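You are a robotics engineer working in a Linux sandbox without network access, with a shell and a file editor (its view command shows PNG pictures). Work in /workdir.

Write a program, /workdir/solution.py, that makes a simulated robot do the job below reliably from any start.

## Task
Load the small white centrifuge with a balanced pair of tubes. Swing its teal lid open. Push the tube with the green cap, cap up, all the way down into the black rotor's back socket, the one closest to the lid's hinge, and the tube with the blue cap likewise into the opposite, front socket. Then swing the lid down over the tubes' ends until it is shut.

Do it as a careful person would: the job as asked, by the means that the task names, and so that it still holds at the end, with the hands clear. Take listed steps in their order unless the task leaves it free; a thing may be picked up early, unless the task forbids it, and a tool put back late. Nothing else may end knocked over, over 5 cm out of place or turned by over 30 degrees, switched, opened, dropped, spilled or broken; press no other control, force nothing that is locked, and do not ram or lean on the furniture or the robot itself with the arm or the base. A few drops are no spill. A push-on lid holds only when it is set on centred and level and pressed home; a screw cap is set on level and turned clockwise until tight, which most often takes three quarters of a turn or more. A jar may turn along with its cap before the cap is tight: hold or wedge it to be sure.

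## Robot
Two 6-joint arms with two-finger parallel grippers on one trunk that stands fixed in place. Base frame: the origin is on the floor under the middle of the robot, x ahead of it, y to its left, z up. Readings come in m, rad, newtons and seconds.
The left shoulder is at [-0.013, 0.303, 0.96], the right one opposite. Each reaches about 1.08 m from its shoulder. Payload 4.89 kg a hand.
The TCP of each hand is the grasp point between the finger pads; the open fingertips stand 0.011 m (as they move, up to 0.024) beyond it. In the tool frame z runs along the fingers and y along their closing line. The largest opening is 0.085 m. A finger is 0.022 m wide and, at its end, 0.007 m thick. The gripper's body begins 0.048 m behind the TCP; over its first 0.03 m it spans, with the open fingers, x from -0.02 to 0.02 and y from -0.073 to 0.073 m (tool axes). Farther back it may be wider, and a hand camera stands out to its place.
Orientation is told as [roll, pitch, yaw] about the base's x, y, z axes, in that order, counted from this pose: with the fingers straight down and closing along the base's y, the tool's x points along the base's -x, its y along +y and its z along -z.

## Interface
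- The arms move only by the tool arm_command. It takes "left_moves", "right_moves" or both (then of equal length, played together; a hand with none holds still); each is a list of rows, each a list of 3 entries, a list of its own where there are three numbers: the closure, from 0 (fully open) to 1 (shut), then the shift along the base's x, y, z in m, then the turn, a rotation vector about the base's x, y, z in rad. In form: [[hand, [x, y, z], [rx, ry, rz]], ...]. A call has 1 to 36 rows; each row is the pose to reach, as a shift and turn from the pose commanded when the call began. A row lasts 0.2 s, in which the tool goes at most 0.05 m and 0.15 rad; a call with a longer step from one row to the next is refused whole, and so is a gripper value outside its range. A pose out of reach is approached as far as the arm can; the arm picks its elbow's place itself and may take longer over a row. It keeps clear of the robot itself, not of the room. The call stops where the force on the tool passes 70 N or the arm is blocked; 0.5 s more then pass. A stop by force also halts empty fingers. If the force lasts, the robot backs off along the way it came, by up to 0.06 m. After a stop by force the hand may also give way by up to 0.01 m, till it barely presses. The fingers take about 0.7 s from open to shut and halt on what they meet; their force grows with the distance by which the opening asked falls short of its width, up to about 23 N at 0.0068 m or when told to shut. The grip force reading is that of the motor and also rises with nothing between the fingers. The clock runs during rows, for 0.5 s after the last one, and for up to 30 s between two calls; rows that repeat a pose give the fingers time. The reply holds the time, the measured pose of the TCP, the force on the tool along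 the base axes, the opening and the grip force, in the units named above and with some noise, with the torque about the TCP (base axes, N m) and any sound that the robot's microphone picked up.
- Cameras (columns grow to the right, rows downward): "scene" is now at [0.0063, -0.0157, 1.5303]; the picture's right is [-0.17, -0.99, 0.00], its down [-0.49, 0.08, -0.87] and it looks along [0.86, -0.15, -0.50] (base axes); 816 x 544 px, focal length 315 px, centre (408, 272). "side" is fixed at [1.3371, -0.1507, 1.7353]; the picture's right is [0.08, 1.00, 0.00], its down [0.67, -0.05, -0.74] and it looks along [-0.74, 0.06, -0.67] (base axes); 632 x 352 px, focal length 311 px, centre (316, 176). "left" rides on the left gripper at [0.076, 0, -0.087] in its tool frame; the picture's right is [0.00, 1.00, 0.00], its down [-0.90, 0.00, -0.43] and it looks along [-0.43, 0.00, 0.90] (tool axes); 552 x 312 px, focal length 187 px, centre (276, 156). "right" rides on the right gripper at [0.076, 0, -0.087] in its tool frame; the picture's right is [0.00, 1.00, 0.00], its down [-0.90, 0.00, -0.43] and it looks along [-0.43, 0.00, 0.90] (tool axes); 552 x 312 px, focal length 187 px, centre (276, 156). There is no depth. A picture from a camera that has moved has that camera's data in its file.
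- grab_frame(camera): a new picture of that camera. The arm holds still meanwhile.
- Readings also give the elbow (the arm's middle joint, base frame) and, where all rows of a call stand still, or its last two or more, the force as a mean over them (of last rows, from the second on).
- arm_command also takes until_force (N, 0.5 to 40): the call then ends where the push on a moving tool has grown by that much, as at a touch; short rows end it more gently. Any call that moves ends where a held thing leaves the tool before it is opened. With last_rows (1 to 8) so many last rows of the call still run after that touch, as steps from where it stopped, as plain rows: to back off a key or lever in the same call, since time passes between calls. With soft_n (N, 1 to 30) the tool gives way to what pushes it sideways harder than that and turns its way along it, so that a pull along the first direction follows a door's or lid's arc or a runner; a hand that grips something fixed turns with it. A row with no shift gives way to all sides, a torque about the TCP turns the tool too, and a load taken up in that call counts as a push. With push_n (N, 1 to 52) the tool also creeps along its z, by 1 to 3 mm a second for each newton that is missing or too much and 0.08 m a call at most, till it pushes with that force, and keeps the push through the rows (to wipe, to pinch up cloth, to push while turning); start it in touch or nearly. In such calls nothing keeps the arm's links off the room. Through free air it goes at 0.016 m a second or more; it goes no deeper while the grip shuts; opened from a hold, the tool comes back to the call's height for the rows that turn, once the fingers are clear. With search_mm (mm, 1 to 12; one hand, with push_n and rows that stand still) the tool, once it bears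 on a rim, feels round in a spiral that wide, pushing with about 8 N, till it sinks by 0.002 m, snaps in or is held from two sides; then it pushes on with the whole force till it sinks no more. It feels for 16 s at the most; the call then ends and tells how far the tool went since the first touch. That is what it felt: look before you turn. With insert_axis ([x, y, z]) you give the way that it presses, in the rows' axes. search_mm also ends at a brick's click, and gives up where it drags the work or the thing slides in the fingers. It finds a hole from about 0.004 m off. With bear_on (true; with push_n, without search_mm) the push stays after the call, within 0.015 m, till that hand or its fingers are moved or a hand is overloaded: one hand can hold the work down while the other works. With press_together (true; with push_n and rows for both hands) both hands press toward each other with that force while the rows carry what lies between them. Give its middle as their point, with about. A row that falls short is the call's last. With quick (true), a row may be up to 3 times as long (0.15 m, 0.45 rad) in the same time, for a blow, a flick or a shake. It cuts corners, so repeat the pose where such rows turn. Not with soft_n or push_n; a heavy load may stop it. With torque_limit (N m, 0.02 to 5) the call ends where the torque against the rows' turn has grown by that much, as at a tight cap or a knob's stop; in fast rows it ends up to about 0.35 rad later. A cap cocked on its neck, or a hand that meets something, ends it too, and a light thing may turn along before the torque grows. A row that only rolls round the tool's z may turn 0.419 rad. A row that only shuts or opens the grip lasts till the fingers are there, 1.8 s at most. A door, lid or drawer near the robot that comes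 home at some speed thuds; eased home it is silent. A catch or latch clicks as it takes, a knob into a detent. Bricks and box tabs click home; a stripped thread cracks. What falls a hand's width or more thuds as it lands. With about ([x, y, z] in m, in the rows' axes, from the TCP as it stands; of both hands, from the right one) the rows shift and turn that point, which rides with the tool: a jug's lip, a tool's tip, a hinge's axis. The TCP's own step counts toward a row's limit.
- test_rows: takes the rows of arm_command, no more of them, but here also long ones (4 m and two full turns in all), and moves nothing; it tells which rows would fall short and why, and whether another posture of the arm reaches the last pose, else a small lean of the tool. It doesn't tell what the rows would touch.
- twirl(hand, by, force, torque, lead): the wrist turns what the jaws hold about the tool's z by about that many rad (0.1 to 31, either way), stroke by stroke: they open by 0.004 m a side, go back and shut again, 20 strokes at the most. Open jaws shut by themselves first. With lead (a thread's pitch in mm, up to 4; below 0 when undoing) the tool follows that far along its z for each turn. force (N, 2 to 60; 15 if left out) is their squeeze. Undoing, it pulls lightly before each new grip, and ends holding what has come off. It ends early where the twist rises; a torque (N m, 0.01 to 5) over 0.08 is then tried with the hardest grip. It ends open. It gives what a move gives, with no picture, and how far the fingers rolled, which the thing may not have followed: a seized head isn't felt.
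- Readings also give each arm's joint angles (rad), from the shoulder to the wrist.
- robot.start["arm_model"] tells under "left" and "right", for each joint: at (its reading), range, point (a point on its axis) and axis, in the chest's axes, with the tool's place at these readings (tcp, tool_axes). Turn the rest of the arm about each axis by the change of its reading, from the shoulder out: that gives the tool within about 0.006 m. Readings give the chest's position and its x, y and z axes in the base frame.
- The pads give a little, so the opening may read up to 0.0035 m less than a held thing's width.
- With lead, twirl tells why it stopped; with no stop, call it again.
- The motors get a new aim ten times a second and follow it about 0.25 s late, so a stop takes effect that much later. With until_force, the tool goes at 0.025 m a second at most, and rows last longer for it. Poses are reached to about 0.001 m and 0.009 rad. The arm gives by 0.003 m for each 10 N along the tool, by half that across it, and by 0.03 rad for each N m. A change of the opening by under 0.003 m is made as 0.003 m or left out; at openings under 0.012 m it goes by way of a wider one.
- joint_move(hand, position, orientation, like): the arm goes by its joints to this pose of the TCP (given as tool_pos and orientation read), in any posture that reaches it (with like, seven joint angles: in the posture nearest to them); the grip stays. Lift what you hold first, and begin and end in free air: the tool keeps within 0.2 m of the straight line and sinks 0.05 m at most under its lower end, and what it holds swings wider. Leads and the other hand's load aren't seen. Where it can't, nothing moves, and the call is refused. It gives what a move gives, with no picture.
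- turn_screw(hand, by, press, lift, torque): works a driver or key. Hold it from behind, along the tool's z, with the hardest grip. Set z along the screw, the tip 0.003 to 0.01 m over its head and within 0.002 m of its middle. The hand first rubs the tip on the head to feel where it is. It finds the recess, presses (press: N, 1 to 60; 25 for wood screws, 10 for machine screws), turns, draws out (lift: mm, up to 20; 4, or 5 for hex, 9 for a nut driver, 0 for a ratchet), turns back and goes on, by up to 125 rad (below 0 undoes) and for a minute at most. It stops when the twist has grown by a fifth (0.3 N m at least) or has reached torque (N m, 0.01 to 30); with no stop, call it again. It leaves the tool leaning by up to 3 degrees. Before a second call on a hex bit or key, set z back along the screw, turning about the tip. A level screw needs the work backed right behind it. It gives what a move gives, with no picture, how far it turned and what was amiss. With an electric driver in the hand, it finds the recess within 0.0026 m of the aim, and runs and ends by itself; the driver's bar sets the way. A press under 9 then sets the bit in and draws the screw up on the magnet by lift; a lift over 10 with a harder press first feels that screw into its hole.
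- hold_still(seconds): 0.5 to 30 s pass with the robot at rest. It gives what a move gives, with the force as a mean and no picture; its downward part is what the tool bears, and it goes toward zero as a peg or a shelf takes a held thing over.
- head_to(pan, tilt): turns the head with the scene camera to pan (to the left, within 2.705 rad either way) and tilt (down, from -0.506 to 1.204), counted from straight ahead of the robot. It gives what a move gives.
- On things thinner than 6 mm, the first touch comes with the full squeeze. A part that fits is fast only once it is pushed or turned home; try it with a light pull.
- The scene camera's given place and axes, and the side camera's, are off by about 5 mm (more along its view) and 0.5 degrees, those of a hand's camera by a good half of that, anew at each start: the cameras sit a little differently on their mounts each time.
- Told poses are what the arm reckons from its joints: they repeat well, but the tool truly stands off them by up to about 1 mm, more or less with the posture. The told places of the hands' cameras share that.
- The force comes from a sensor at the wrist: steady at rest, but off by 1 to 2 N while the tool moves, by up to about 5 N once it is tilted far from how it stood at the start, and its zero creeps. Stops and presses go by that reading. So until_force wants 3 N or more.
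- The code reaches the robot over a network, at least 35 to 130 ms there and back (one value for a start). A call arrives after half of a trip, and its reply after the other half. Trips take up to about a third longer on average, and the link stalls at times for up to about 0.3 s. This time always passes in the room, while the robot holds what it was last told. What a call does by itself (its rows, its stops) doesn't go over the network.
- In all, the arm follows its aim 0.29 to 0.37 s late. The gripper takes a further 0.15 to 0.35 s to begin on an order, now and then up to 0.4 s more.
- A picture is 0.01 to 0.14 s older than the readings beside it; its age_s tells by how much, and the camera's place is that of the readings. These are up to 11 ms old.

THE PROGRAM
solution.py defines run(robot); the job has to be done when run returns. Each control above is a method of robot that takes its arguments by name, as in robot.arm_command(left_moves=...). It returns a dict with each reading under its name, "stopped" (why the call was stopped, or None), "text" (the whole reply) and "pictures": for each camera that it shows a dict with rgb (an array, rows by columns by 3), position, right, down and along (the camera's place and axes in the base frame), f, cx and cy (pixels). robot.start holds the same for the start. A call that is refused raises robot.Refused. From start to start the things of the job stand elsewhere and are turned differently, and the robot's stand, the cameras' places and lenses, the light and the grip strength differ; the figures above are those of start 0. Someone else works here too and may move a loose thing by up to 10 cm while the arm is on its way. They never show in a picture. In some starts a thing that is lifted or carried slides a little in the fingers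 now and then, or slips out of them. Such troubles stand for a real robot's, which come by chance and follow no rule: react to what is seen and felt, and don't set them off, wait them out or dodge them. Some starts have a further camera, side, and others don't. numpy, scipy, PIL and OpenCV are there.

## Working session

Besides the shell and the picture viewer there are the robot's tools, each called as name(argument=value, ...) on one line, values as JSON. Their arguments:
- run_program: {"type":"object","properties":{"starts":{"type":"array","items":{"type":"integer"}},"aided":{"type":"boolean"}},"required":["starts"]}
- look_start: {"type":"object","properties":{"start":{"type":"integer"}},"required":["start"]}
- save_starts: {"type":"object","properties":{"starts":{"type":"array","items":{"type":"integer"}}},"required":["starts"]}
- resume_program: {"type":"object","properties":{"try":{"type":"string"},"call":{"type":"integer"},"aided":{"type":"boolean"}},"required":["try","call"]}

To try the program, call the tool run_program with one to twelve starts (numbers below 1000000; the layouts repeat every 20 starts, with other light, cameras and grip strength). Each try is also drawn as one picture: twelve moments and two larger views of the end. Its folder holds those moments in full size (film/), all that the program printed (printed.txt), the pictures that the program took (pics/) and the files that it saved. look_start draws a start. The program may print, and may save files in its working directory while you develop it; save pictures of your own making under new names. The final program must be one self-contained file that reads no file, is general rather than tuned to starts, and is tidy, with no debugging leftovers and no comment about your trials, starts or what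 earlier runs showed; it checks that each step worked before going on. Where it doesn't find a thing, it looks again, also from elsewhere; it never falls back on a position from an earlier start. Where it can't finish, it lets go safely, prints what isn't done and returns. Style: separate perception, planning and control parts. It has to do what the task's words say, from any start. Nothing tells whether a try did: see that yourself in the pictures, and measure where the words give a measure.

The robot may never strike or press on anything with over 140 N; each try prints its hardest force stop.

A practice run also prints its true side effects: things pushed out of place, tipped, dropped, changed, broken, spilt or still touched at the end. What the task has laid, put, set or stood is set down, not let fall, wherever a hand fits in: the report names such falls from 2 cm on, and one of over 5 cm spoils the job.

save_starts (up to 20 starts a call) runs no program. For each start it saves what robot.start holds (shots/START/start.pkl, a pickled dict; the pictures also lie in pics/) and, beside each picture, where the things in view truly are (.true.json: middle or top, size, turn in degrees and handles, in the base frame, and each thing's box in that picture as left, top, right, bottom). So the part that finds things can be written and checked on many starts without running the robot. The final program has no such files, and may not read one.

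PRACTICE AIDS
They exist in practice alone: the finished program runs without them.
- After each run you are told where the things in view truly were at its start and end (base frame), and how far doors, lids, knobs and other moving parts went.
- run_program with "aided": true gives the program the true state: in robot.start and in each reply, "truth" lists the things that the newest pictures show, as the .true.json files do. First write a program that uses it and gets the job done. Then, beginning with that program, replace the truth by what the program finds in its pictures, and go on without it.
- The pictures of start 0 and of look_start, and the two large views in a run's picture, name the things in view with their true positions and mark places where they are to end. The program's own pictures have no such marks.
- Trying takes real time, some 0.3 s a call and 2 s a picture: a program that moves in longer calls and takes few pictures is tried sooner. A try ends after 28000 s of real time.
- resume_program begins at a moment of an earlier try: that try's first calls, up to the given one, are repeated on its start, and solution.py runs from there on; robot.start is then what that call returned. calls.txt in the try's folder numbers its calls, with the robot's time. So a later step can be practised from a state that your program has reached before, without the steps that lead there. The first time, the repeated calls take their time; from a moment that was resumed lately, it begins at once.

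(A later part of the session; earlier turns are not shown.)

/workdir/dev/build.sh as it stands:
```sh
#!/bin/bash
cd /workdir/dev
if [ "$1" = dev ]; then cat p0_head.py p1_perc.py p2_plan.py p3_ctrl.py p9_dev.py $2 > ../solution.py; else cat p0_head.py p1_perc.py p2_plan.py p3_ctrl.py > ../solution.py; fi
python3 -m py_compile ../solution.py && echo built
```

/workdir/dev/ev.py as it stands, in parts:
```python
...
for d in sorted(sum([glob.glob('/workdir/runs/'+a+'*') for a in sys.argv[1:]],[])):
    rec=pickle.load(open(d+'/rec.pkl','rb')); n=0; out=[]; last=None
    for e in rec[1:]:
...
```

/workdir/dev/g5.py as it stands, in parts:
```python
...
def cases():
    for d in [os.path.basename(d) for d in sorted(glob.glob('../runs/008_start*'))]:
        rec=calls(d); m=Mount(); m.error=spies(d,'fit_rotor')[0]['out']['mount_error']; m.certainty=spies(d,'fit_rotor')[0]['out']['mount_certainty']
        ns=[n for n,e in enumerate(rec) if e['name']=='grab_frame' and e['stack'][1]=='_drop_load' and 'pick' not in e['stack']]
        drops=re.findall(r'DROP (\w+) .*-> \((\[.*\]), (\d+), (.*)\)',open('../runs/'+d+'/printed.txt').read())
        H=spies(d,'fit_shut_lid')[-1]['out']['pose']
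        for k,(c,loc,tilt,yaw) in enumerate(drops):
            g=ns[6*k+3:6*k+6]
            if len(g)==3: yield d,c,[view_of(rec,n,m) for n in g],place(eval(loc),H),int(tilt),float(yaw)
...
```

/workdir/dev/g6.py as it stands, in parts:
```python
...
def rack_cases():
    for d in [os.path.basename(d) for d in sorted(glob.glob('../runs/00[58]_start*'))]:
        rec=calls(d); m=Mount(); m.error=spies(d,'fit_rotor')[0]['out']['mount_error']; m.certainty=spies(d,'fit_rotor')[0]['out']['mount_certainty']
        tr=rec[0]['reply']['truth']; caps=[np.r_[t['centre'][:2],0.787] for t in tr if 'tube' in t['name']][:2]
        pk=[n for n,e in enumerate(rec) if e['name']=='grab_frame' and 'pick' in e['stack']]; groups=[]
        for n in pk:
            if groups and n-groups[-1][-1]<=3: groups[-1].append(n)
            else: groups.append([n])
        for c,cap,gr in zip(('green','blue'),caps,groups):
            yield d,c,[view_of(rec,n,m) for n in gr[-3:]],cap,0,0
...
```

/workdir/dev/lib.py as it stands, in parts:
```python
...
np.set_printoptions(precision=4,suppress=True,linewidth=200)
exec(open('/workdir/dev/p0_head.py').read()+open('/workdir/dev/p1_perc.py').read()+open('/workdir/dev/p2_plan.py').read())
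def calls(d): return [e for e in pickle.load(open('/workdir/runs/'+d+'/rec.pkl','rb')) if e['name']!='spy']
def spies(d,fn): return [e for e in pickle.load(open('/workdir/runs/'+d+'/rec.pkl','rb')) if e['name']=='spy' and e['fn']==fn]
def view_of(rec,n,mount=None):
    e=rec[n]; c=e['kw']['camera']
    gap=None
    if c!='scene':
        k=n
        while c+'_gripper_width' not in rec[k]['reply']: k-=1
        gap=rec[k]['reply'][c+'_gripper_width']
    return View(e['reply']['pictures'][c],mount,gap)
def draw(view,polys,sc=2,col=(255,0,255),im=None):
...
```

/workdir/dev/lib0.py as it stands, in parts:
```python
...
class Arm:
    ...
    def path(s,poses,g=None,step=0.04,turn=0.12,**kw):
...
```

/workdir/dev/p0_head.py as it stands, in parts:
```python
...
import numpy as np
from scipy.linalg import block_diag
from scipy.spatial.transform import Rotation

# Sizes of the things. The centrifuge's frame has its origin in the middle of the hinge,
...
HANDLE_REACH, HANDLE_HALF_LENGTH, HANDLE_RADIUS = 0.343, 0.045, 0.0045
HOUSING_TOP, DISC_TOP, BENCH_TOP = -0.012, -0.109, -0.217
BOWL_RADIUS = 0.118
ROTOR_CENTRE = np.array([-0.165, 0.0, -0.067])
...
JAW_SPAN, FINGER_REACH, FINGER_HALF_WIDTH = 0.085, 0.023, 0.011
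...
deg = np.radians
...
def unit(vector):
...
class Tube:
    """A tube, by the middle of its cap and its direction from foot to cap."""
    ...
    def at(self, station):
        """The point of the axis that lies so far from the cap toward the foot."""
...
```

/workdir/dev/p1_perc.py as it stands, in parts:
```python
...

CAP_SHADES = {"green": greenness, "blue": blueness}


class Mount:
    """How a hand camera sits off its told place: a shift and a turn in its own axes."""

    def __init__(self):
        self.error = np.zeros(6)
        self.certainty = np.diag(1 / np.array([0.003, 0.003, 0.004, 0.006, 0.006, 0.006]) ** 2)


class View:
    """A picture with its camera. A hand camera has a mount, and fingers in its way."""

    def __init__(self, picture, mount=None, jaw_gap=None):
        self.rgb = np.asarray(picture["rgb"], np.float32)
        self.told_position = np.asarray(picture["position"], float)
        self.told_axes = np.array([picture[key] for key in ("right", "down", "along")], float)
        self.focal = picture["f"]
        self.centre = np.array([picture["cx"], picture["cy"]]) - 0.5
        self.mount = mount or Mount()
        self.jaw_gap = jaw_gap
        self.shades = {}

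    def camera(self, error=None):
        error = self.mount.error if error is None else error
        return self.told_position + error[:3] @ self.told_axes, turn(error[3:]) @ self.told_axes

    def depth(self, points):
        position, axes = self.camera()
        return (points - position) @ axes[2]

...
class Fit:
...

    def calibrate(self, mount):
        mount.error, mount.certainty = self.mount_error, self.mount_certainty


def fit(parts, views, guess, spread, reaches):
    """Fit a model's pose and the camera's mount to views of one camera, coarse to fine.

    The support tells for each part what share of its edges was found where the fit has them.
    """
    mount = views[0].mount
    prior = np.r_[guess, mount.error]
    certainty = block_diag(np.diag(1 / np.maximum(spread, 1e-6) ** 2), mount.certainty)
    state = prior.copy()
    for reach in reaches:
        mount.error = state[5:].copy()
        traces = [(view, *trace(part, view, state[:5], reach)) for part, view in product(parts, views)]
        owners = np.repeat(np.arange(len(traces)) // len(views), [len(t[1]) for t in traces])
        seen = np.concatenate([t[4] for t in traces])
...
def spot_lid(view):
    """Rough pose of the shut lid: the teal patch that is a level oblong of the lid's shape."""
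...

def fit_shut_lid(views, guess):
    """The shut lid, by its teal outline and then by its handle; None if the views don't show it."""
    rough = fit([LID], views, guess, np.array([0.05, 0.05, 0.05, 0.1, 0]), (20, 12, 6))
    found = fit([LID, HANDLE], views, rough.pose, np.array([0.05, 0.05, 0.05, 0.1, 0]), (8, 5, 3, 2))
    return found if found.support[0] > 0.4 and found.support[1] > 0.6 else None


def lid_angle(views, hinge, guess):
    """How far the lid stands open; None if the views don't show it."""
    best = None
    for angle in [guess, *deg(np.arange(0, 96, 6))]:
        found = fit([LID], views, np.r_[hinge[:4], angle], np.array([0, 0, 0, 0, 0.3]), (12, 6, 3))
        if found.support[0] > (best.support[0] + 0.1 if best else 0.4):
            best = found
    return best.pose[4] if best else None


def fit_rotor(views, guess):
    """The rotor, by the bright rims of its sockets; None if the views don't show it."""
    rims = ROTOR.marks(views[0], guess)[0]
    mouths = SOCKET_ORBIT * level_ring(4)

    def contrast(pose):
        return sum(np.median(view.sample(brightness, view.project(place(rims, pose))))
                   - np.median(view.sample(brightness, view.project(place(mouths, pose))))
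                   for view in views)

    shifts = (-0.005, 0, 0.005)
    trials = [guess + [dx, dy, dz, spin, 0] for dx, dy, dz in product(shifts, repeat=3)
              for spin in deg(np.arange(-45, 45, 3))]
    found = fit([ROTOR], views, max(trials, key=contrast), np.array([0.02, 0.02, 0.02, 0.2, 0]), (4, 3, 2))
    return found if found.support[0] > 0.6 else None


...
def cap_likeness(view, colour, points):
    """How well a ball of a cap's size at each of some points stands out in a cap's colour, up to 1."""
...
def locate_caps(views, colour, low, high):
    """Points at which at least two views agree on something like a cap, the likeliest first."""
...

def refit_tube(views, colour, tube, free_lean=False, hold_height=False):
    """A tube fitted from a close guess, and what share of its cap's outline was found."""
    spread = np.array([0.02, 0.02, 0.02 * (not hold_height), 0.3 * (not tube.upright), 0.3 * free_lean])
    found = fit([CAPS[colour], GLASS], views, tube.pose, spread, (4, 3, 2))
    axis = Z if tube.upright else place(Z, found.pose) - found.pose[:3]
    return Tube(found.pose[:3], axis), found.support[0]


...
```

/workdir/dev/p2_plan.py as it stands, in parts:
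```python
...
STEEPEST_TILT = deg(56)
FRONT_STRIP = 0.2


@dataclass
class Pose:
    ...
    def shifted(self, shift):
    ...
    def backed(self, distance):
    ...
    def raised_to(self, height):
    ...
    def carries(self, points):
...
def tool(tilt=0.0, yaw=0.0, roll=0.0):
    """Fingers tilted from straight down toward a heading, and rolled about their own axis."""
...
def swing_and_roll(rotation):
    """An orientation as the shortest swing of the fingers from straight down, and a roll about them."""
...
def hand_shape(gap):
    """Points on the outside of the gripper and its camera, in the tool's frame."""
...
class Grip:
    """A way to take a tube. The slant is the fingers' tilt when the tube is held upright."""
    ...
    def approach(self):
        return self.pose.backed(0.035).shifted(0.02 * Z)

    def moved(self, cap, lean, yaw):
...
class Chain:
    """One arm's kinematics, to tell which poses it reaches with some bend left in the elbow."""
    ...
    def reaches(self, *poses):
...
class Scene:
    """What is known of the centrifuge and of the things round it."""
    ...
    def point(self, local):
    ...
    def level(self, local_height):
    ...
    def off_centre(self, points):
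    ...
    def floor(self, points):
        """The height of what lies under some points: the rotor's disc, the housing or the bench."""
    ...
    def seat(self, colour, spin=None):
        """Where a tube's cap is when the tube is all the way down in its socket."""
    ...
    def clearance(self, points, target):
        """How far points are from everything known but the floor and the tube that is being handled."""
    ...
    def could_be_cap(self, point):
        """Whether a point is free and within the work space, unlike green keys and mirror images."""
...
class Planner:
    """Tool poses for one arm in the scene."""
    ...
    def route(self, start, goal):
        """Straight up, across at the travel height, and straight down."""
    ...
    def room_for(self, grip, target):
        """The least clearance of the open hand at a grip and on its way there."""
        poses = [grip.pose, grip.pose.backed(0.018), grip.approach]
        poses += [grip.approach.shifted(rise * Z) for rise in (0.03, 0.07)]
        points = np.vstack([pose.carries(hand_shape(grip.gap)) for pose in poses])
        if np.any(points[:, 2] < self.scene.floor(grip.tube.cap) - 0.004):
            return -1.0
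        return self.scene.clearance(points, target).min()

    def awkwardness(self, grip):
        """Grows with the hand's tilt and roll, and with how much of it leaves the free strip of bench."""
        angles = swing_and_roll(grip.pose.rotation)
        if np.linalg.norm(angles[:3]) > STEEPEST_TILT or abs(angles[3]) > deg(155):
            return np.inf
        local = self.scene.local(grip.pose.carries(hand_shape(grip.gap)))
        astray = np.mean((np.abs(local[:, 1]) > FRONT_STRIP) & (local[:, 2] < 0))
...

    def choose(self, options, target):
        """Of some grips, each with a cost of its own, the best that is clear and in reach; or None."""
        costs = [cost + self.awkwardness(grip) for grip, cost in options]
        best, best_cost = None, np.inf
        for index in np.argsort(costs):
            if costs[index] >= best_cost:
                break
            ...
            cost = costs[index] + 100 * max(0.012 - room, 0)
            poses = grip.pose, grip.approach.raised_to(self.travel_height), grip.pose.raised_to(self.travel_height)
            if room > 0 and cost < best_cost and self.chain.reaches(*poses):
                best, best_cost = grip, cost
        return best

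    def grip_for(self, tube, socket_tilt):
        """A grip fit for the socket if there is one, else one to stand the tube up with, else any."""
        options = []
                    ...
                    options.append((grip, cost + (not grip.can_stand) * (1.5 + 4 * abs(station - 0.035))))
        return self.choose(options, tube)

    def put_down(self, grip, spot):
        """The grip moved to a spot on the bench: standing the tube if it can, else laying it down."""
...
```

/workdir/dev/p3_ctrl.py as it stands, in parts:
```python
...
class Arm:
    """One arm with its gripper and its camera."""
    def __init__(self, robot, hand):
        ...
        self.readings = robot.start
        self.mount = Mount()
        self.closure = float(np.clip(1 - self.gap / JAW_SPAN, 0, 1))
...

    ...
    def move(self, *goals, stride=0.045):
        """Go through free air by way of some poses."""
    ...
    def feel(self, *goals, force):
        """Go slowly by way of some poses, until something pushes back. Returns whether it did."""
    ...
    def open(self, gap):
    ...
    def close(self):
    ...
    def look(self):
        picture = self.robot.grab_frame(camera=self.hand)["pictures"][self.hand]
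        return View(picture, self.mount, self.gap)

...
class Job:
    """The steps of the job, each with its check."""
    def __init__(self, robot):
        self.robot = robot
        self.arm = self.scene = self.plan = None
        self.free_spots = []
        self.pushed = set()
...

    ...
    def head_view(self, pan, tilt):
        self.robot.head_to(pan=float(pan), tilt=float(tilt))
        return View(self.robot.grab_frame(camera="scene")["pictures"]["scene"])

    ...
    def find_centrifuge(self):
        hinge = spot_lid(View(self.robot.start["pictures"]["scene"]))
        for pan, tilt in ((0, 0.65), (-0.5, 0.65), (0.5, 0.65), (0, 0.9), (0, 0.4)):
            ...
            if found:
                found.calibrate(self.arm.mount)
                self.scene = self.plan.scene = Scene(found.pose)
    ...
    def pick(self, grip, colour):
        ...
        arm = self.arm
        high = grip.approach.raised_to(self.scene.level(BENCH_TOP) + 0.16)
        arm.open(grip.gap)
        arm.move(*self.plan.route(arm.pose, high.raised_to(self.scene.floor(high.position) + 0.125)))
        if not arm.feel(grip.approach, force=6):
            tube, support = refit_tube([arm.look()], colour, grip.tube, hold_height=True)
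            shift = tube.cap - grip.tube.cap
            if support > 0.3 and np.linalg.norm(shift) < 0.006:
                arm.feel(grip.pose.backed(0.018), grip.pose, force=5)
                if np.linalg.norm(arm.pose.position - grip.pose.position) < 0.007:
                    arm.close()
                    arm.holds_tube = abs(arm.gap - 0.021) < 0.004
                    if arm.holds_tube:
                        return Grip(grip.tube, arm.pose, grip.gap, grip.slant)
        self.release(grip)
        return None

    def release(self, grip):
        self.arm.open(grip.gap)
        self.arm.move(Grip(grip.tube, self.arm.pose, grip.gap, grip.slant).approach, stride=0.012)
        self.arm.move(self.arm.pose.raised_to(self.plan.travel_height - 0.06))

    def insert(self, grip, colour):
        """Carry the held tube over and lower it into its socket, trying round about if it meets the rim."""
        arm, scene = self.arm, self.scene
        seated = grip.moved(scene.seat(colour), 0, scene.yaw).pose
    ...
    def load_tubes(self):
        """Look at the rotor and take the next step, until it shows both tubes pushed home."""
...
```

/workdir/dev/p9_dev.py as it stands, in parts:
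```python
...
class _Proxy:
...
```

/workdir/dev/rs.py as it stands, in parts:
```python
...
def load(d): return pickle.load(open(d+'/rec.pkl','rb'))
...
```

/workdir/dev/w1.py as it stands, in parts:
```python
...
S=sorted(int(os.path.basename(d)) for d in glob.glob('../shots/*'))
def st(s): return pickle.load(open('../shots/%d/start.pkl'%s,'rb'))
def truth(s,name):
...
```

```bash
cd /workdir/dev && cat > ed.py <<'E'
def sub(f,a,b,n=1):
    s=open(f).read(); assert s.count(a)>=1,(f,a)
    if n==1: assert s.count(a)==1,(f,a,s.count(a))
    open(f,'w').write(s.replace(a,b))
E
python3 - <<'E'
from ed import sub
sub('p1_perc.py','''class Mount:
    """How a hand camera sits off its told place: a shift and a turn in its own axes."""

    def __init__(self):
        self.error = np.zeros(6)
        self.certainty = np.diag(1 / np.array([0.003, 0.003, 0.004, 0.006, 0.006, 0.006]) ** 2)


class View:
    """A picture with its camera. A hand camera has a mount, and fingers in its way."""

    def __init__(self, picture, mount=None, jaw_gap=None):
        self.rgb = np.asarray(picture["rgb"], np.float32)
''','''class Camera:
    """A camera's faults: its colour cast, and how it sits off its told place (a shift and a turn)."""

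    def __init__(self, wide_picture):
        colours = cv2.GaussianBlur(np.asarray(wide_picture["rgb"], np.float32), (0, 0), 1.5).reshape(-1, 3)
        colours = colours[np.abs(colours.mean(axis=1) - 110) < 90]
        self.gains = ROOM_TINT / np.median(colours / (colours[:, 1:2] + 1e-3), axis=0)
        self.error = np.zeros(6)
        self.certainty = np.diag(1 / np.array([0.003, 0.003, 0.004, 0.006, 0.006, 0.006]) ** 2)

    def balanced(self, rgb):
        """A picture without the cast. A burnt-out channel counts as the pixel's brightest."""
        even = (rgb * self.gains).astype(np.float32)
        return np.where(rgb > 250, even.max(axis=2, keepdims=True), even)


class View:
    """A picture with its camera. A hand camera has fingers in its way."""

    def __init__(self, picture, camera, jaw_gap=None):
        self.rgb = camera.balanced(np.asarray(picture["rgb"]))
''')
sub('p1_perc.py','self.mount = mount or Mount()','self.camera = camera')
s=open('p1_perc.py').read()
s=s.replace('def camera(self, error=None):','def stance(self, error=None):').replace('.camera(','.stance(').replace('self.mount.error','self.camera.error')
s=s.replace('''    def stance(self, error=None):
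''','''    def stance(self, error=None):
        """The camera's true place and axes."""
''')
s=s.replace('''    def calibrate(self, mount):
        mount.error, mount.certainty = self.mount_error, self.mount_certainty''','''    def calibrate(self, camera):
        camera.error, camera.certainty = self.mount_error, self.mount_certainty''')
s=s.replace('mount = views[0].mount','camera = views[0].camera').replace('mount.error','camera.error').replace('mount.certainty','camera.certainty')
s=s.replace('CAP_SHADES = {"green": greenness, "blue": blueness}','CAP_SHADES = {"green": greenness, "blue": blueness}\nROOM_TINT = np.array([1.0, 1.0, 0.93])')
open('p1_perc.py','w').write(s)
sub('p3_ctrl.py','self.mount = Mount()','self.camera = Camera(robot.start["pictures"][hand])')
sub('p3_ctrl.py','self.arm.mount','self.arm.camera',0)
sub('p3_ctrl.py','View(picture, self.mount, self.gap)','View(picture, self.camera, self.gap)')
sub('p3_ctrl.py','View(self.robot.grab_frame(camera="scene")["pictures"]["scene"])','View(self.robot.grab_frame(camera="scene")["pictures"]["scene"], self.head)')
sub('p3_ctrl.py','View(self.robot.start["pictures"]["scene"])','View(self.robot.start["pictures"]["scene"], self.head)')
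sub('p3_ctrl.py','''        self.robot = robot
        self.arm = self.scene''','''        self.robot = robot
        self.head = Camera(robot.start["pictures"]["scene"])
        self.arm = self.scene''')
sub('lib.py','    return View(e[','    if mount is None: mount=Camera(rec[0]["reply"]["pictures"][c])\n    return View(e[')
sub('g5.py','m=Mount()','m=Camera(rec[0]["reply"]["pictures"]["right"])')
E
grep -n "mount" p1_perc.py p3_ctrl.py | cut -c1-140
cat > w5.py <<'E'
from w1 import *
from multiprocessing import Pool
def spoil(p,g,e,blur,noise,seed=0):
    im=np.asarray(p['rgb'],np.float32)*np.array(g)*e
    if blur: im=cv2.GaussianBlur(im.astype(np.float32),(0,0),blur)
    im=im+np.random.default_rng(seed).normal(0,noise,im.shape)
    return dict(p,rgb=np.clip(im,0,255).round().astype(np.uint8))
V=[((1,1,1),1,0,0),((1.15,1,.88),1,0,0),((.82,1,1.15),1,0,0),((1,1,1),1.2,0,0),((1,1,1),.7,0,3),((1,1,1),1,1.0,5),((.92,1,.92),1.1,0,0),((1.08,1,1.08),1,0,0)]
def one(s):
    p=st(s)['pictures']['scene']; c=np.array(truth(s,'centrifuge lid')['centre'])+[0.16,0,0]; out=[]
    for v in V:
        q=spoil(p,*v); h=spot_lid(View(q,Camera(q))); out.append(-1 if h is None else np.linalg.norm(h[:3]-c))
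    return out
if __name__=='__main__':
    R=np.array(Pool().map(one,S)); print('missed',(R<0).sum(0),'far',(R>0.04).sum(0),'max',R.max(0)); print([(S[i],j) for i,j in zip(*np.where((R<0)|(R>0.04)))])
E
nproc; time python3 w5.py
```

```text
p1_perc.py:241:    mount_error: np.ndarray
p1_perc.py:242:    mount_certainty: np.ndarray
p1_perc.py:245:        camera.error, camera.certainty = self.mount_error, self.mount_certainty
p1_perc.py:249:    """Fit a model's pose and the camera's mount to views of one camera, coarse to fine.
2
missed [0 2 0 4 0 0 0 0] far [0 0 0 0 0 0 0 0] max [0.025  0.0247 0.0251 0.0246 0.0248 0.0253 0.0244 0.0254]
[(15, np.int64(3)), (113, np.int64(1)), (113, np.int64(3)), (115, np.int64(1)), (115, np.int64(3)), (166, np.int64(3))]
real	0m44.772s
user	1m22.237s
sys	0m4.993s
```

```bash
cd /workdir/dev && cat > w6.py <<'E'
import sys,glob,os,pickle,numpy as np,cv2,inspect
from multiprocessing import Pool
cv2.setNumThreads(1)
from w5 import spoil,V
SRC=''.join(open(f).read() for f in ('p0_head.py','p1_perc.py','p2_plan.py','p3_ctrl.py'))
class Div(BaseException): pass
class Fake:
    class Refused(Exception): pass
    def __init__(s,rec,v): s.rec=rec; s.v=v; s.n=0; s.start=s.fix(rec[0]['reply'],('left','right'))
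    def fix(s,r,cams): return dict(r,pictures={c:(spoil(p,*s.v,seed=s.n) if c in cams else p) for c,p in r.get('pictures',{}).items()})
    def __getattr__(s,name):
        def call(**kw):
            s.n+=1; st=[f.function for f in inspect.stack(0)[1:]]; st=st[:st.index('run')][::-1]
            if s.n>=len(s.rec) or s.rec[s.n]['name']!=name or s.rec[s.n]['stack'][:3]!=st[:3] or s.rec[s.n]['stack'][-2:]!=st[-2:]: raise Div('%d %s'%(s.n,'/'.join(st[1:4])))
            return s.fix(s.rec[s.n]['reply'],('left','right') if name=='grab_frame' else ())
        return call
def one(a):
    d,vi=a
    rec=[e for e in pickle.load(open(d+'/rec.pkl','rb')) if e['name']!='spy']
    G={'__name__':'x'}; sys.modules['x']=sys.modules[__name__]; exec(SRC,G); log=[]
    G['print']=lambda *a:log.append(('print',a))
    for fn in ('fit_shut_lid','lid_angle','fit_rotor','fit_tube'):
        def w(*a,_f=G[fn],_n=fn,**k):
            r=_f(*a,**k); log.append((_n,r)); return r
        G[fn]=w
    f=Fake(rec,V[vi])
    try: G['run'](f); res='ok' if f.n==len(rec)-1 else 'early %d %s'%(f.n,log[-1][1])
    except Div as e: res='div '+str(e)
    g=lambda n:[r for k,r in log if k==n and r is not None]
    return dict(d=d[-11:],v=vi,res=res,lid=[r.support for r in g('fit_shut_lid')],rot=[r.support[0] for r in g('fit_rotor')],ang=np.degrees(g('lid_angle')),
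                tube=[(t.cap,m,t.upright) for t,m in g('fit_tube')],pose=[r.pose for r in g('fit_shut_lid')+g('fit_rotor')])
if __name__=='__main__':
    ds=sorted(sum([glob.glob('../runs/'+a+'*') for a in sys.argv[2:]],[])); vs=eval(sys.argv[1])
    R=Pool(2).map(one,[(d,v) for d in ds for v in vs],1); pickle.dump(R,open('/tmp/w6.pkl','wb'))
    for v in vs:
        r=[x for x in R if x['v']==v]; good=[m for x in r for c,m,u in x['tube'] if u and (abs(c[2]-0.824)<0.005 or abs(c[2]-0.929)<0.005)]; other=[m for x in r for c,m,u in x['tube'] if not(u and (abs(c[2]-0.824)<0.005 or abs(c[2]-0.929)<0.005))]
        print(V[v],'ok',sum(x['res']=='ok' for x in r),'/',len(r),'lid',np.min([s for x in r for s in x['lid']],0).round(2),'rot %.2f'%min(s for x in r for s in x['rot']),'tube %.2f'%min(good),'other',np.round(sorted(other)[-3:],2),'shut',np.round([f([x['ang'][-1] for x in r if x['res']=='ok']) for f in (min,max)],2))
        for x in r:
            if x['res']!='ok': print('    ',x['d'],x['res'])
E
export OMP_NUM_THREADS=1 OPENBLAS_NUM_THREADS=1; time python3 w6.py "range(8)" 011_ 010_start0 010_start3 010_start9
```

```text
((1, 1, 1), 1, 0, 0) ok 13 / 15 lid [0.89 1.  ] rot 0.83 tube 1.47 other [] shut [-0.69 -0.34]
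     /010_start9 div 47 load_tubes/search_bench/look_round
     /011_start7 div 77 load_tubes/search_bench/look_round
((1.15, 1, 0.88), 1, 0, 0) ok 13 / 15 lid [0.9 1. ] rot 0.83 tube 1.49 other [] shut [-0.69 -0.35]
     /010_start9 div 47 load_tubes/search_bench/look_round
     /011_start7 div 47 load_tubes/search_bench/look_round
((0.82, 1, 1.15), 1, 0, 0) ok 13 / 15 lid [0.89 1.  ] rot 0.84 tube 1.49 other [] shut [-0.72 -0.34]
     /010_start9 div 47 load_tubes/search_bench/look_round
     /011_start7 div 77 load_tubes/search_bench/look_round
((1, 1, 1), 1.2, 0, 0) ok 12 / 15 lid [0.89 1.  ] rot 0.84 tube 1.46 other [0.56 0.72] shut [-0.67 -0.36]
     /010_start9 div 47 load_tubes/search_bench/look_round
     011_start10 div 77 load_tubes/search_bench/look_round
     /011_start7 div 77 load_tubes/search_bench/look_round
((1, 1, 1), 0.7, 0, 3) ok 13 / 15 lid [0.89 1.  ] rot 0.82 tube 1.49 other [] shut [-0.64 -0.23]
     /010_start9 div 47 load_tubes/search_bench/look_round
     /011_start7 div 47 load_tubes/search_bench/look_round
((1, 1, 1), 1, 1.0, 5) ok 10 / 15 lid [0.9  0.96] rot 0.83 tube 1.41 other [] shut [-0.69 -0.47]
     011_start12 div 87 load_tubes/advance/pick
     011_start13 div 54 load_tubes/advance/pick
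     011_start16 div 47 load_tubes/search_bench/look_round
     011_start18 div 47 load_tubes/search_bench/look_round
     /011_start7 div 77 load_tubes/search_bench/look_round
((0.92, 1, 0.92), 1.1, 0, 0) ok 13 / 15 lid [0.89 1.  ] rot 0.84 tube 1.49 other [0.57] shut [-0.71 -0.38]
     /010_start9 div 47 load_tubes/search_bench/look_round
     /011_start7 div 77 load_tubes/search_bench/look_round
((1.08, 1, 1.08), 1, 0, 0) ok 13 / 15 lid [0.9 1. ] rot 0.83 tube 1.48 other [0.54] shut [-0.71 -0.34]
     /010_start9 div 47 load_tubes/search_bench/look_round
     /011_start7 div 77 load_tubes/search_bench/look_round
real	4m5.347s
user	7m59.299s
sys	0m3.779s
```

```bash
cd /workdir/dev && cat > w7.py <<'E'
from w5 import *
def views(rec,ns,v):
    hand=rec[ns[0]]['kw']['camera']; cam=Camera(spoil(rec[0]['reply']['pictures'][hand],*v)); out=[]
    for n in ns:
        w=view_of(rec,n); out.append(View(spoil(rec[n]['reply']['pictures'][hand],*v,seed=n),cam,w.jaw_gap))
    return out
def one(d):
    rec=calls(d); fr=spies(d,'fit_rotor')[0]['out']; sc=Scene(spies(d,'fit_shut_lid')[0]['out']['pose']); sc.lid=1.5
    ns=[n for n,e in enumerate(rec) if e['name']=='grab_frame' and 'search_bench' in e['stack']]; pk=[n for n,e in enumerate(rec) if e['name']=='grab_frame' and 'pick' in e['stack']]
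    T={e['args'][0]:e['out'][0] for e in spies(d,'refit_tube')}; res=[]
    for v in V:
        for k,c in enumerate(('green','blue')):
            vs=views(rec,ns[5*k:5*k+2]+[pk[k]],v); vs[0].camera.error=fr['mount_error']; vs[0].camera.certainty=fr['mount_certainty']
            caps=[p for p in locate_caps(vs[:2],c,sc.level(BENCH_TOP),sc.level(-0.08)) if sc.could_be_cap(p) and sc.off_centre(p)>BOWL_RADIUS]
            e=[np.linalg.norm(p-T[c]['cap']) for p in caps]
            lk=[cap_likeness(w,c,T[c]['cap'][None])[0] for w in vs[:2]]
            t,s=refit_tube(vs[2:],c,Tube(T[c]['cap'],Z),hold_height=True)
            res.append((len(caps),e[0] if e else 9,min(e+[9]),min(lk),s,np.linalg.norm(t.cap-T[c]['cap'])))
    return np.array(res).reshape(len(V),2,-1)
if __name__=='__main__':
    ds=[os.path.basename(d) for d in sorted(glob.glob('../runs/01[01]_*')) if not d.endswith('010_start8')]
    R=np.array(Pool(2).map(one,ds)); np.set_printoptions(precision=3)
    for i,v in enumerate(V):
        for k in (0,1): r=R[:,i,k]; print(v,k,'n',r[:,0].max(),'first wrong',(r[:,1]>0.02).sum(),'missed',(r[:,2]>0.02).sum(),'err %.3f'%r[:,2][r[:,2]<1].max(),'like',np.sort(r[:,3])[:3],'refit',r[:,4].min().round(2),r[:,5].max().round(4))
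E
export OMP_NUM_THREADS=1 OPENBLAS_NUM_THREADS=1; time python3 w7.py
```

```text
((1, 1, 1), 1, 0, 0) 0 n 3.0 first wrong 0 missed 0 err 0.012 like [0.762 0.782 0.862] refit 0.87 0.0001
((1, 1, 1), 1, 0, 0) 1 n 1.0 first wrong 4 missed 4 err 0.013 like [0. 0. 0.] refit 0.98 0.0001
((1.15, 1, 0.88), 1, 0, 0) 0 n 3.0 first wrong 0 missed 0 err 0.012 like [0.782 0.818 0.892] refit 0.87 0.0001
((1.15, 1, 0.88), 1, 0, 0) 1 n 1.0 first wrong 4 missed 4 err 0.011 like [0. 0. 0.] refit 0.98 0.0001
((0.82, 1, 1.15), 1, 0, 0) 0 n 3.0 first wrong 0 missed 0 err 0.012 like [0.758 0.8   0.861] refit 0.87 0.0001
((0.82, 1, 1.15), 1, 0, 0) 1 n 1.0 first wrong 4 missed 4 err 0.011 like [0. 0. 0.] refit 0.98 0.0001
((1, 1, 1), 1.2, 0, 0) 0 n 3.0 first wrong 0 missed 0 err 0.014 like [0.742 0.855 0.919] refit 0.87 0.0001
((1, 1, 1), 1.2, 0, 0) 1 n 1.0 first wrong 4 missed 4 err 0.013 like [0. 0. 0.] refit 0.98 0.0001
((1, 1, 1), 0.7, 0, 3) 0 n 2.0 first wrong 0 missed 0 err 0.014 like [0.713 0.763 0.771] refit 0.86 0.0003
((1, 1, 1), 0.7, 0, 3) 1 n 1.0 first wrong 4 missed 4 err 0.011 like [0. 0. 0.] refit 0.98 0.0002
((1, 1, 1), 1, 1.0, 5) 0 n 3.0 first wrong 0 missed 0 err 0.009 like [0.735 0.753 0.78 ] refit 0.91 0.0002
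((1, 1, 1), 1, 1.0, 5) 1 n 1.0 first wrong 4 missed 4 err 0.012 like [0. 0. 0.] refit 0.98 0.0003
((0.92, 1, 0.92), 1.1, 0, 0) 0 n 3.0 first wrong 0 missed 0 err 0.012 like [0.768 0.78  0.875] refit 0.87 0.0001
((0.92, 1, 0.92), 1.1, 0, 0) 1 n 1.0 first wrong 4 missed 4 err 0.013 like [0. 0. 0.] refit 1.0 0.0001
((1.08, 1, 1.08), 1, 0, 0) 0 n 2.0 first wrong 0 missed 0 err 0.012 like [0.781 0.795 0.864] refit 0.87 0.0001
((1.08, 1, 1.08), 1, 0, 0) 1 n 1.0 first wrong 4 missed 4 err 0.011 like [0. 0. 0.] refit 0.98 0.0001
real	0m24.868s
user	0m42.981s
sys	0m3.547s
```

```bash
cd /workdir/dev && cat > b1.py <<'E'
from lib import *
import glob,os
def bowl_cases():
    out=[]
    for d in [os.path.basename(d) for d in sorted(glob.glob('../runs/008_*')+glob.glob('../runs/012_*'))]:
        rec=calls(d); seen=[]
        for n,e in enumerate(rec):
            if e['name']!='grab_frame': continue
            tr=e['reply'].get('truth',[]); rot=[t for t in tr if t['name']=='centrifuge rotor']
            for t in tr:
                if 'tube' in t['name'] and t['tilt']>20 and t['centre'][0]>0.75 and rot: last=(t,rot[0])
                else: continue
                if not any(np.linalg.norm(np.array(t['centre'])-s)<0.004 for s in seen):
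                    seen.append(np.array(t['centre'])); out.append((d,t,rot[0]))
    return out
if __name__=='__main__':
    for d,t,r in bowl_cases(): c=np.array(t['centre'])-[*r['centre'][:2],0]; print(d,c,'r %.3f'%np.hypot(*c[:2]),t['tilt'],t['yaw'],r['yaw'],t.get('size'),r.get('size'))
E
python3 b1.py; python3 rv.py /tmp/m.png 4 1.3 116,0,436,250 012_start27:59,61,63 012_start28:91,93 012_start29:61,63 012_start32:64 2>&1 | tail -1;  python3 rs.py ../runs/012_start27 58 | grep look
```

```text
IndexError: list index out of range
60 116 load_tubes/inspect_rotor/look_round/look_from/move r 21 [ 0.8709 -0.1522  1.0004] F [-0.4 -0.2 -0.1] w 0.0853  
61   look right load_tubes/inspect_rotor/look_round/look_from
62 120 load_tubes/inspect_rotor/look_round/look_from/move r 17 [ 0.8708 -0.1518  1.0003] F [ 0.1 -0.1  0.3] w 0.0853  
63   look right load_tubes/inspect_rotor/look_round/look_from
64 125 load_tubes/inspect_rotor/look_round/look_from/move r 17 [ 0.8706 -0.1518  1.0003] F [-0.2  0.2  0.4] w 0.0853  
65   look right load_tubes/inspect_rotor/look_round/look_fromTraceback (most recent call last):
  File "/workdir/dev/b1.py", line 17, in <module>
    for d,t,r in bowl_cases(): c=np.array(t['centre'])-[*r['centre'][:2],0]; print(d,c,'r %.3f'%np.hypot(*c[:2]),t['tilt'],t['yaw'],r['yaw'],t.get('size'),r.get('size'))
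                                                                                                                                    ~^^^^^^^
KeyError: 'yaw'
```

```bash
cd /workdir/dev && sed -i "s/r\['yaw'\],t.get('size'),r.get('size')/r.get('value')/" b1.py && python3 b1.py; python3 -c "
from b1 import *
print(bowl_cases()[0])"; python3 rv.py /tmp/m.png 4 1.3 116,0,436,250 012_start27:61,63 012_start28:91,93 012_start29:61,63 012_start32:62,64
```

```text
008_start15 [ 0.098 -0.023  0.858] r 0.101 90 -11.0 None
008_start16 [-0.06  -0.045  0.861] r 0.075 90 110.0 None
008_start19 [ 0.078 -0.066  0.858] r 0.102 87 142.0 None
008_start21 [-0.059 -0.001  0.901] r 0.059 90 94.0 None
008_start23 [-0.1    0.01   0.859] r 0.100 82 -48.0 None
008_start24 [-0.068 -0.064  0.861] r 0.093 90 -143.0 None
012_start27 [ 0.062 -0.048  0.861] r 0.078 90 128.0 None
012_start28 [ 0.045 -0.03   0.861] r 0.054 90 -91.0 None
012_start29 [ 0.033 -0.097  0.858] r 0.102 104 106.0 None
012_start30 [ 0.08  -0.06   0.858] r 0.100 91 -35.0 None
012_start32 [ 0.068 -0.034  0.861] r 0.076 90 -95.0 None
('008_start15', {'name': 'suspension tube', 'centre': [0.978, -0.123, 0.858], 'size': [0.022, 0.022, 0.085], 'yaw': -11.0, 'tilt': 90, 'foot_top_z': [0.842, 0.874]}, {'name': 'centrifuge rotor', 'centre': [0.88, -0.1, 0.851], 'moves': 'turns', 'axis': [0.0, 0.0, 1.0], 'pivot': [0.88, -0.1, 0.85], 'now': -0.1, 'shut_open': [0.0, 360.0]})
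```

View /tmp/m.png

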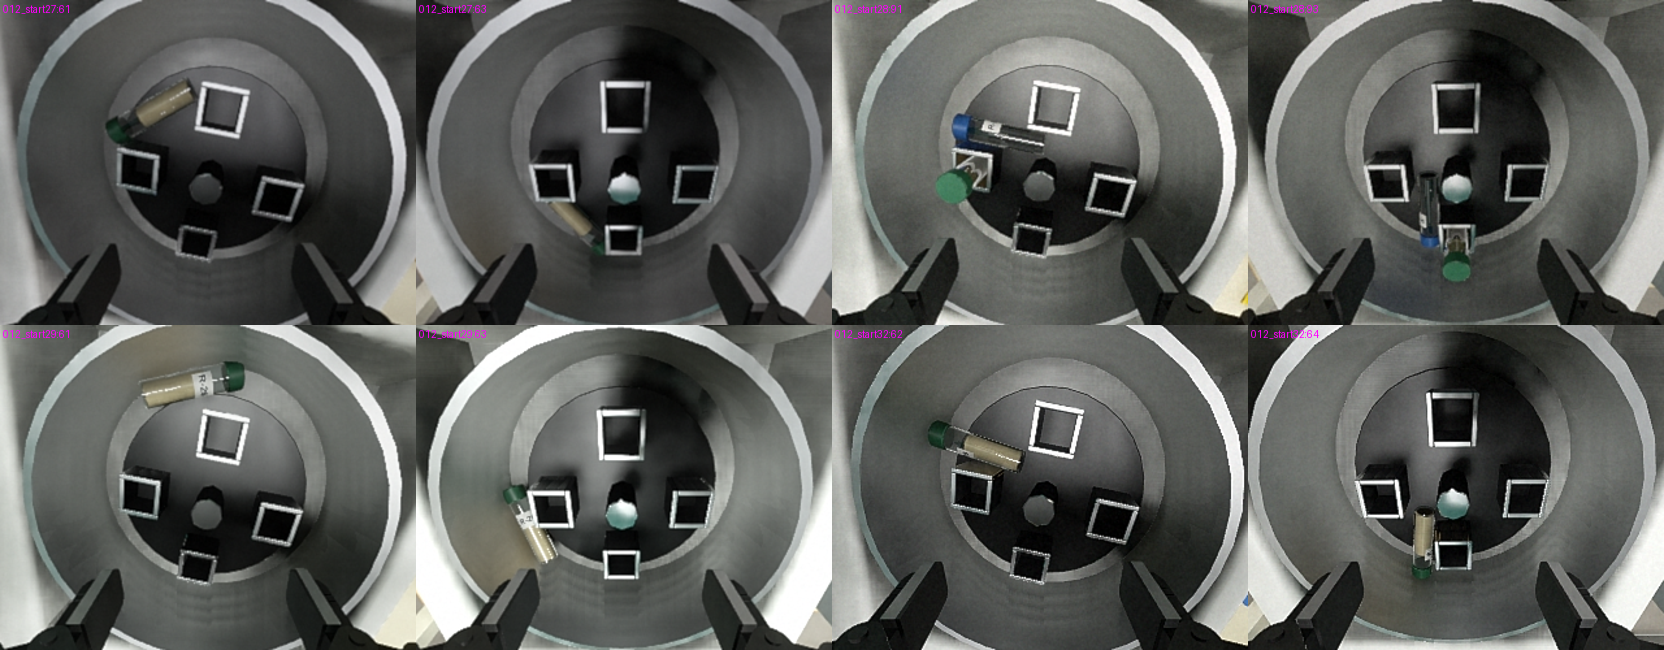

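```bash
cd /workdir/dev && python3 - <<'E'
from ed import sub
sub('p0_head.py','HOUSING_TOP, DISC_TOP, BENCH_TOP = -0.012, -0.109, -0.217\nBOWL_RADIUS = 0.118','HOUSING_TOP, DISC_TOP, BENCH_TOP = -0.012, -0.107, -0.217\nBOWL_RADIUS = 0.120')
E
cat > b2.py <<'E'
from lib import *
H=np.array([1.045,-0.15,0.958,0,0])
C=np.array([0.88,-0.15,0])
def mk(mid,yaw,tilt=90,z=0.861):
    ax=np.array([np.cos(deg(yaw))*np.sin(deg(tilt)),np.sin(deg(yaw))*np.sin(deg(tilt)),np.cos(deg(tilt))]); return Tube(C+[*mid,z]+0.0355*ax,ax)
CASES={'15':mk((.098,-.023),79,90,.858),'16':mk((-.06,-.045),200),'19':mk((.078,-.066),52,87,.858),'23':mk((-.1,.01),90,82,.859),'24':mk((-.068,-.064),127),
 '27':mk((.062,-.048),38),'28':mk((.045,-.03),-1),'29':mk((.033,-.097),196,104,.858),'30':mk((.08,-.06),55,91,.858),'32':mk((.068,-.034),-5)}
def scene(green=False):
    sc=Scene(H); sc.lid=deg(88); sc.rotor[2]=0.8895
    if green: sc.in_bowl={'green':Tube(sc.seat('green'),Z)}
    return sc
def best_grip(sc,t,gap=0.028,depth=0.003,n=400,it=6,seed=0):
    rng=np.random.default_rng(seed); hs=hand_shape(gap); best=(-1,None)
    lo=np.array([-50,-45,-0.004,-0.002]); hi=np.array([50,45,0.074,0.002])
    side=unit(np.cross(Z,t.axis)); up=np.cross(t.axis,side)
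    for flip in (1,-1):
        P=rng.uniform(lo,hi,(n*3,4))
        for k in range(it):
            Rm=Rotation.from_rotvec(deg(P[:,:1])*t.axis)*Rotation.from_rotvec(deg(P[:,1:2])*side)
            R=Rm.as_matrix()@np.column_stack([np.cross(flip*side,-up),flip*side,-up])
            s=np.abs(np.sin(deg(P[:,1]))); c=np.cos(deg(P[:,1]))
            back=FINGER_REACH-(depth+0.004*s-0.011*s)/c
            pos=t.cap-P[:,2:3]*t.axis-back[:,None]*R[:,:,2]+P[:,3:]*R[:,:,1]
            pts=np.einsum('nij,pj->npi',R,hs)+pos[:,None]
            cl=sc.clearance(pts,t); onD=sc.off_centre(pts)<0.095
            cl=np.minimum(cl,np.where(onD,pts[...,2]-0.851,1)).min(1)
            o=np.argsort(-cl)[:20]
            if cl[o[0]]>best[0]: best=(cl[o[0]],P[o[0]],flip)
            P=np.clip(P[o].repeat(n//20,0)+rng.normal(size=(n//20*20,4))*(hi-lo)*0.06*0.65**k,lo,hi)
    return best
if __name__=='__main__':
    for k,t in CASES.items():
        sc=scene(k=='28'); print(k,*['| %.4f %s'%best_grip(sc,t,g,d)[:2] for g,d in ((0.028,0.003),(0.028,-0.001))])
E
export OMP_NUM_THREADS=1 OPENBLAS_NUM_THREADS=1; time python3 b2.py
```

```text
15 | -0.0048 [-28.0811   2.7932   0.0467  -0.002 ] | -0.0021 [-26.8832   7.8311   0.0527  -0.0001]
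16 | 0.0019 [ 11.0213 -12.9056   0.0083   0.0012] | 0.0025 [ 12.1094 -13.6254   0.0067  -0.0016]
19 | -0.0043 [-28.1682   3.4454   0.0342  -0.0019] | -0.0015 [-29.1945   6.7179   0.0322  -0.0011]
23 | -0.0033 [30.7328 11.4097  0.0213 -0.0016] | -0.0011 [34.4191 15.3918  0.0199 -0.0018]
24 | -0.0004 [23.5091  0.3665  0.0263  0.0018] | 0.0025 [24.9209  0.6222  0.0345 -0.0011]
27 | 0.0022 [-14.8657  -0.0974   0.0478  -0.002 ] | 0.0036 [-11.815   -6.2934   0.0442  -0.0016]
28 | 0.0012 [-15.0872  -2.3618   0.0492   0.0005] | 0.0015 [-22.9763  -2.7004   0.0493   0.0004]
29 | -0.0029 [46.0575 19.4603  0.0717 -0.0015] | -0.0010 [ 30.5097 -18.0976   0.0422   0.0019]
30 | -0.0042 [-26.4926  -1.2265   0.0322  -0.0019] | -0.0011 [-28.3377  -1.5742   0.0386  -0.0018]
32 | -0.0006 [ -2.4976 -21.7821   0.0059   0.0011] | 0.0002 [-25.6943  -6.0125   0.0724  -0.0003]
real	0m23.576s
user	0m22.992s
sys	0m0.556s
```

```bash
cd /workdir/dev && cp p2_plan.py old2_p2.py && cp p3_ctrl.py old2_p3.py && python3 - <<'E'
from ed import sub
sub('p0_head.py','from scipy.linalg import block_diag\n','from scipy.linalg import block_diag\nfrom scipy.optimize import differential_evolution\n')
sub('p2_plan.py','''        return self.pose.backed(0.035).shifted(0.02 * Z)
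''','''        return self.pose.shifted(0.05 * Z)
''')
sub('p2_plan.py','''        """The least clearance of the open hand at a grip and on its way there."""
        poses = [grip.pose, grip.pose.backed(0.018), grip.approach]
        poses += [grip.approach.shifted(rise * Z) for rise in (0.03, 0.07)]
        points = np.vstack([pose.carries(hand_shape(grip.gap)) for pose in poses])
        if np.any(points[:, 2] < self.scene.floor(grip.tube.cap) - 0.004):
            return -1.0
        return self.scene.clearance(points, target).min()

    def awkwardness(self, grip):
        """Grows with the hand's tilt and roll, and with how much of it leaves the free strip of bench."""
        angles = swing_and_roll(grip.pose.rotation)
        if np.linalg.norm(angles[:3]) > STEEPEST_TILT or abs(angles[3]) > deg(155):
            return np.inf
''','''        """The least clearance of the open hand at a grip and on its way down there."""
        hand = grip.pose.carries(hand_shape(grip.gap))
        room = self.scene.clearance(np.vstack([hand + rise * Z for rise in (0, 0.05, 0.12)]), target).min()
        height = hand[:, 2].min() - self.scene.floor(grip.tube.cap)
        return room if height > -0.002 else min(room, height + 0.002)

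    def awkwardness(self, grip):
        """Grows with the hand's tilt and roll, and with how much of it leaves the free strip of bench."""
        angles = swing_and_roll(grip.pose.rotation)
        jaws_slope = abs(np.arcsin(grip.pose.rotation[2, 1]))
        if np.linalg.norm(angles[:3]) > STEEPEST_TILT or abs(angles[3]) > deg(155) or jaws_slope > deg(35):
            return IMPOSSIBLE
''')
sub('p2_plan.py','FRONT_STRIP = 0.2\n','FRONT_STRIP = 0.2\nIMPOSSIBLE = 100.0\n')
sub('p2_plan.py','best, best_cost = None, np.inf','best, best_cost = None, IMPOSSIBLE')
sub('p2_plan.py','''            poses = grip.pose, grip.approach.raised_to(self.travel_height), grip.pose.raised_to(self.travel_height)
            if room > 0 and cost < best_cost and self.chain.reaches(*poses):
''','''            if room > 0.002 and cost < best_cost and self.can_make(grip):
''')
sub('p2_plan.py','''    def choose(self, options, target):''','''    def can_make(self, grip):
        return self.chain.reaches(grip.pose, grip.approach.raised_to(self.travel_height))

    def choose(self, options, target):''')
sub('p2_plan.py','''        return self.choose(options, tube)

''','''        return self.choose(options, tube) or self.tight_grip(tube)

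    def tight_grip(self, tube):
        """For a tube that is hemmed in: the grip by the fingertips that has most room; or None."""
        def grip(about, slant, station, bite, aside, sign):
            rotation = tube.frame @ tool(slant, about, np.pi * (sign < 0))
            depth = FINGER_REACH - (bite - 0.007 * abs(np.cos(slant))) / np.sin(slant)
            pose = Pose(tube.at(station) + aside * rotation[:, 1], rotation).backed(depth)
            return Grip(tube, pose, 0.028, sign * slant)

        def cost(values, sign):
            trial = grip(*values, sign)
            return 0.001 * self.awkwardness(trial) - min(self.room_for(trial, tube), 0.004) - 0.4 * values[3]

        bounds = [deg([-60, 60]), deg([45, 135]), (0.003, 0.068), (-0.003, 0.005), (-0.002, 0.002)]
        results = [(differential_evolution(cost, bounds, (sign,), maxiter=30, popsize=12, polish=False), sign)
                   for sign in (1, -1)]
        grips = [grip(*result.x, sign) for result, sign in sorted(results, key=lambda pair: pair[0].fun)
                 if result.fun < 0.006]
        return next(filter(self.can_make, grips), None)

''')
sub('p3_ctrl.py','''        high = grip.approach.raised_to(self.scene.level(BENCH_TOP) + 0.16)
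        arm.open(grip.gap)
        arm.move(*self.plan.route(arm.pose, high.raised_to(self.scene.floor(high.position) + 0.125)))
        if not arm.feel(grip.approach, force=6):
            tube, support = refit_tube([arm.look()], colour, grip.tube, hold_height=True)
            shift = tube.cap - grip.tube.cap
            if support > 0.3 and np.linalg.norm(shift) < 0.006:
                arm.feel(grip.pose.backed(0.018), grip.pose, force=5)
                if np.linalg.norm(arm.pose.position - grip.pose.position) < 0.007:
                    arm.close()
                    arm.holds_tube = abs(arm.gap - 0.021) < 0.004
                    if arm.holds_tube:
                        return Grip(grip.tube, arm.pose, grip.gap, grip.slant)
        self.release(grip)
        return None

    def release(self, grip):
        self.arm.open(grip.gap)
        self.arm.move(Grip(grip.tube, self.arm.pose, grip.gap, grip.slant).approach, stride=0.012)
''','''        arm.open(grip.gap)
        arm.move(*self.plan.route(arm.pose, grip.approach.raised_to(self.scene.floor(grip.tube.cap) + 0.14)))
        if not arm.feel(grip.approach, force=8) and self.is_still_there(grip.tube, colour):
            arm.feel(grip.pose, force=5 if grip.tube.upright else 10)
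            if np.linalg.norm(arm.pose.position - grip.pose.position) < 0.007:
                arm.close()
                arm.holds_tube = abs(arm.gap - 0.02) < 0.005
                if arm.holds_tube:
                    return Grip(grip.tube, arm.pose, grip.gap, grip.slant)
        self.release(grip)
        return None

    def is_still_there(self, tube, colour):
        """Someone may have moved a tube on the bench since it was seen."""
        if colour in self.scene.in_bowl:
            return True
        seen, support = refit_tube([self.arm.look()], colour, tube, hold_height=True)
        return support > 0.3 and np.linalg.norm(seen.cap - tube.cap) < 0.006

    def release(self, grip):
        self.arm.open(grip.gap)
        self.arm.move(self.arm.pose.shifted(0.05 * Z), stride=0.012)
''')
E
cat > b3.py <<'E'
from b2 import *
import time
st=calls('012_start27')[0]['reply']
for k,t in CASES.items():
    sc=scene(k=='28'); pl=Planner(Chain(st,'right'),sc); t0=time.time(); g=pl.grip_for(t,deg(18))
    if g is None: print(k,None); continue
    R=g.pose.rotation; tip=g.pose.carries(np.array([[x,0,FINGER_REACH] for x in(-.007,.007)])); n=unit(R[:,2]-t.axis*(R[:,2]@t.axis))
    print(k,'%.1fs'%(time.time()-t0),'slant %.0f gap %.3f room %.4f bite %.4f slope %.0f'%(np.degrees(g.slant),g.gap,pl.room_for(g,t),((tip-t.cap)@n).max(),np.degrees(np.arcsin(R[2,1]))),'station %.3f'%((t.cap-tip.mean(0))@t.axis),np.degrees(swing_and_roll(R)).round(),pl.put_down(g,np.array([.55,-.05,.741])) is not None)
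E
python3 b3.py
cat > mkres.py <<'E'
import sys,pickle,base64,zlib
from lib import *
d,n=sys.argv[1],int(sys.argv[2])
full=pickle.load(open('/workdir/runs/'+d+'/rec.pkl','rb')); k=-1; upto=[]
for e in full:
    k+=e['name']!='spy'
    if k>n: break
    upto.append(e)
sp=lambda fn:[e['out'] for e in upto if e.get('fn')==fn and e['out'] is not None]
st={k:v for k,v in full[0]['reply'].items() if k not in('truth','text')}
st['pictures']={c:dict(rgb=np.asarray(p['rgb'])[::4,::4].copy()) for c,p in st['pictures'].items()}
hand=[e['kw']['camera'] for e in upto if e['name']=='grab_frame'][-1]
D=dict(start=st,hinge=sp('fit_shut_lid')[-1]['pose'],lid=(sp('lid_angle') or [deg(86)])[-1],rotor=sp('fit_rotor')[-1],hand=hand,pushed=any('push_home' in e.get('stack',[]) for e in upto))
open('x_res.py','w').write('''
import base64 as _b, zlib as _z
_D = _pickle.loads(_z.decompress(_b.b64decode(%r)))
_init = _Proxy.__init__
def _pinit(s, robot):
    _init(s, robot); s.start = {**_D["start"], **{k: v for k, v in s.start.items() if k not in ("pictures", "arm_model")}}
    s.rec[0]["reply"] = s.start
    s.rec.append(dict(name="spy", fn="fit_shut_lid", args=[], out=dict(pose=_D["hinge"]), dt=0))
_Proxy.__init__ = _pinit
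def _do(self):
    self.arm, self.scene = Arm(self.robot, _D["hand"]), Scene(_D["hinge"])
    self.plan = Planner(Chain(self.robot.start, _D["hand"]), self.scene)
    self.scene.lid, self.scene.rotor = _D["lid"], _D["rotor"]["pose"]
    self.arm.camera.error, self.arm.camera.certainty = _D["rotor"]["mount_error"], _D["rotor"]["mount_certainty"]
    self.is_open = True
    if _D["pushed"]: self.pushed.add("green")
    self.free_spots = [self.scene.point([x, y, BENCH_TOP]) for x, y in ((-0.47, 0.14), (-0.5, 0.13))]
    self.load_tubes()
Job.do = _do
'''%base64.b64encode(zlib.compress(pickle.dumps(D))))
E
python3 mkres.py 012_start30 58 && ./build.sh dev x_res.py; sed -n 58,61p ../runs/012_start30/calls.txt | cut -c1-150
```

```text
15 3.4s slant 80 gap 0.028 room -0.0014 bite -0.0005 slope -28 station 0.055 [-16. -25.   0. -76.] True
16 None
19 3.4s slant -87 gap 0.028 room -0.0004 bite -0.0018 slope 28 station 0.043 [-18. -22.   0. 130.] True
23 None
24 None
27 None
28 None
29 None
30 3.5s slant -93 gap 0.028 room -0.0003 bite -0.0003 slope 29 station 0.037 [-15. -25.   0. 124.] True
32 None
built
58 112.8 s arm_command
59 115.0 s arm_command
60 119.9 s arm_command
61 120.0 s grab_frame
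```

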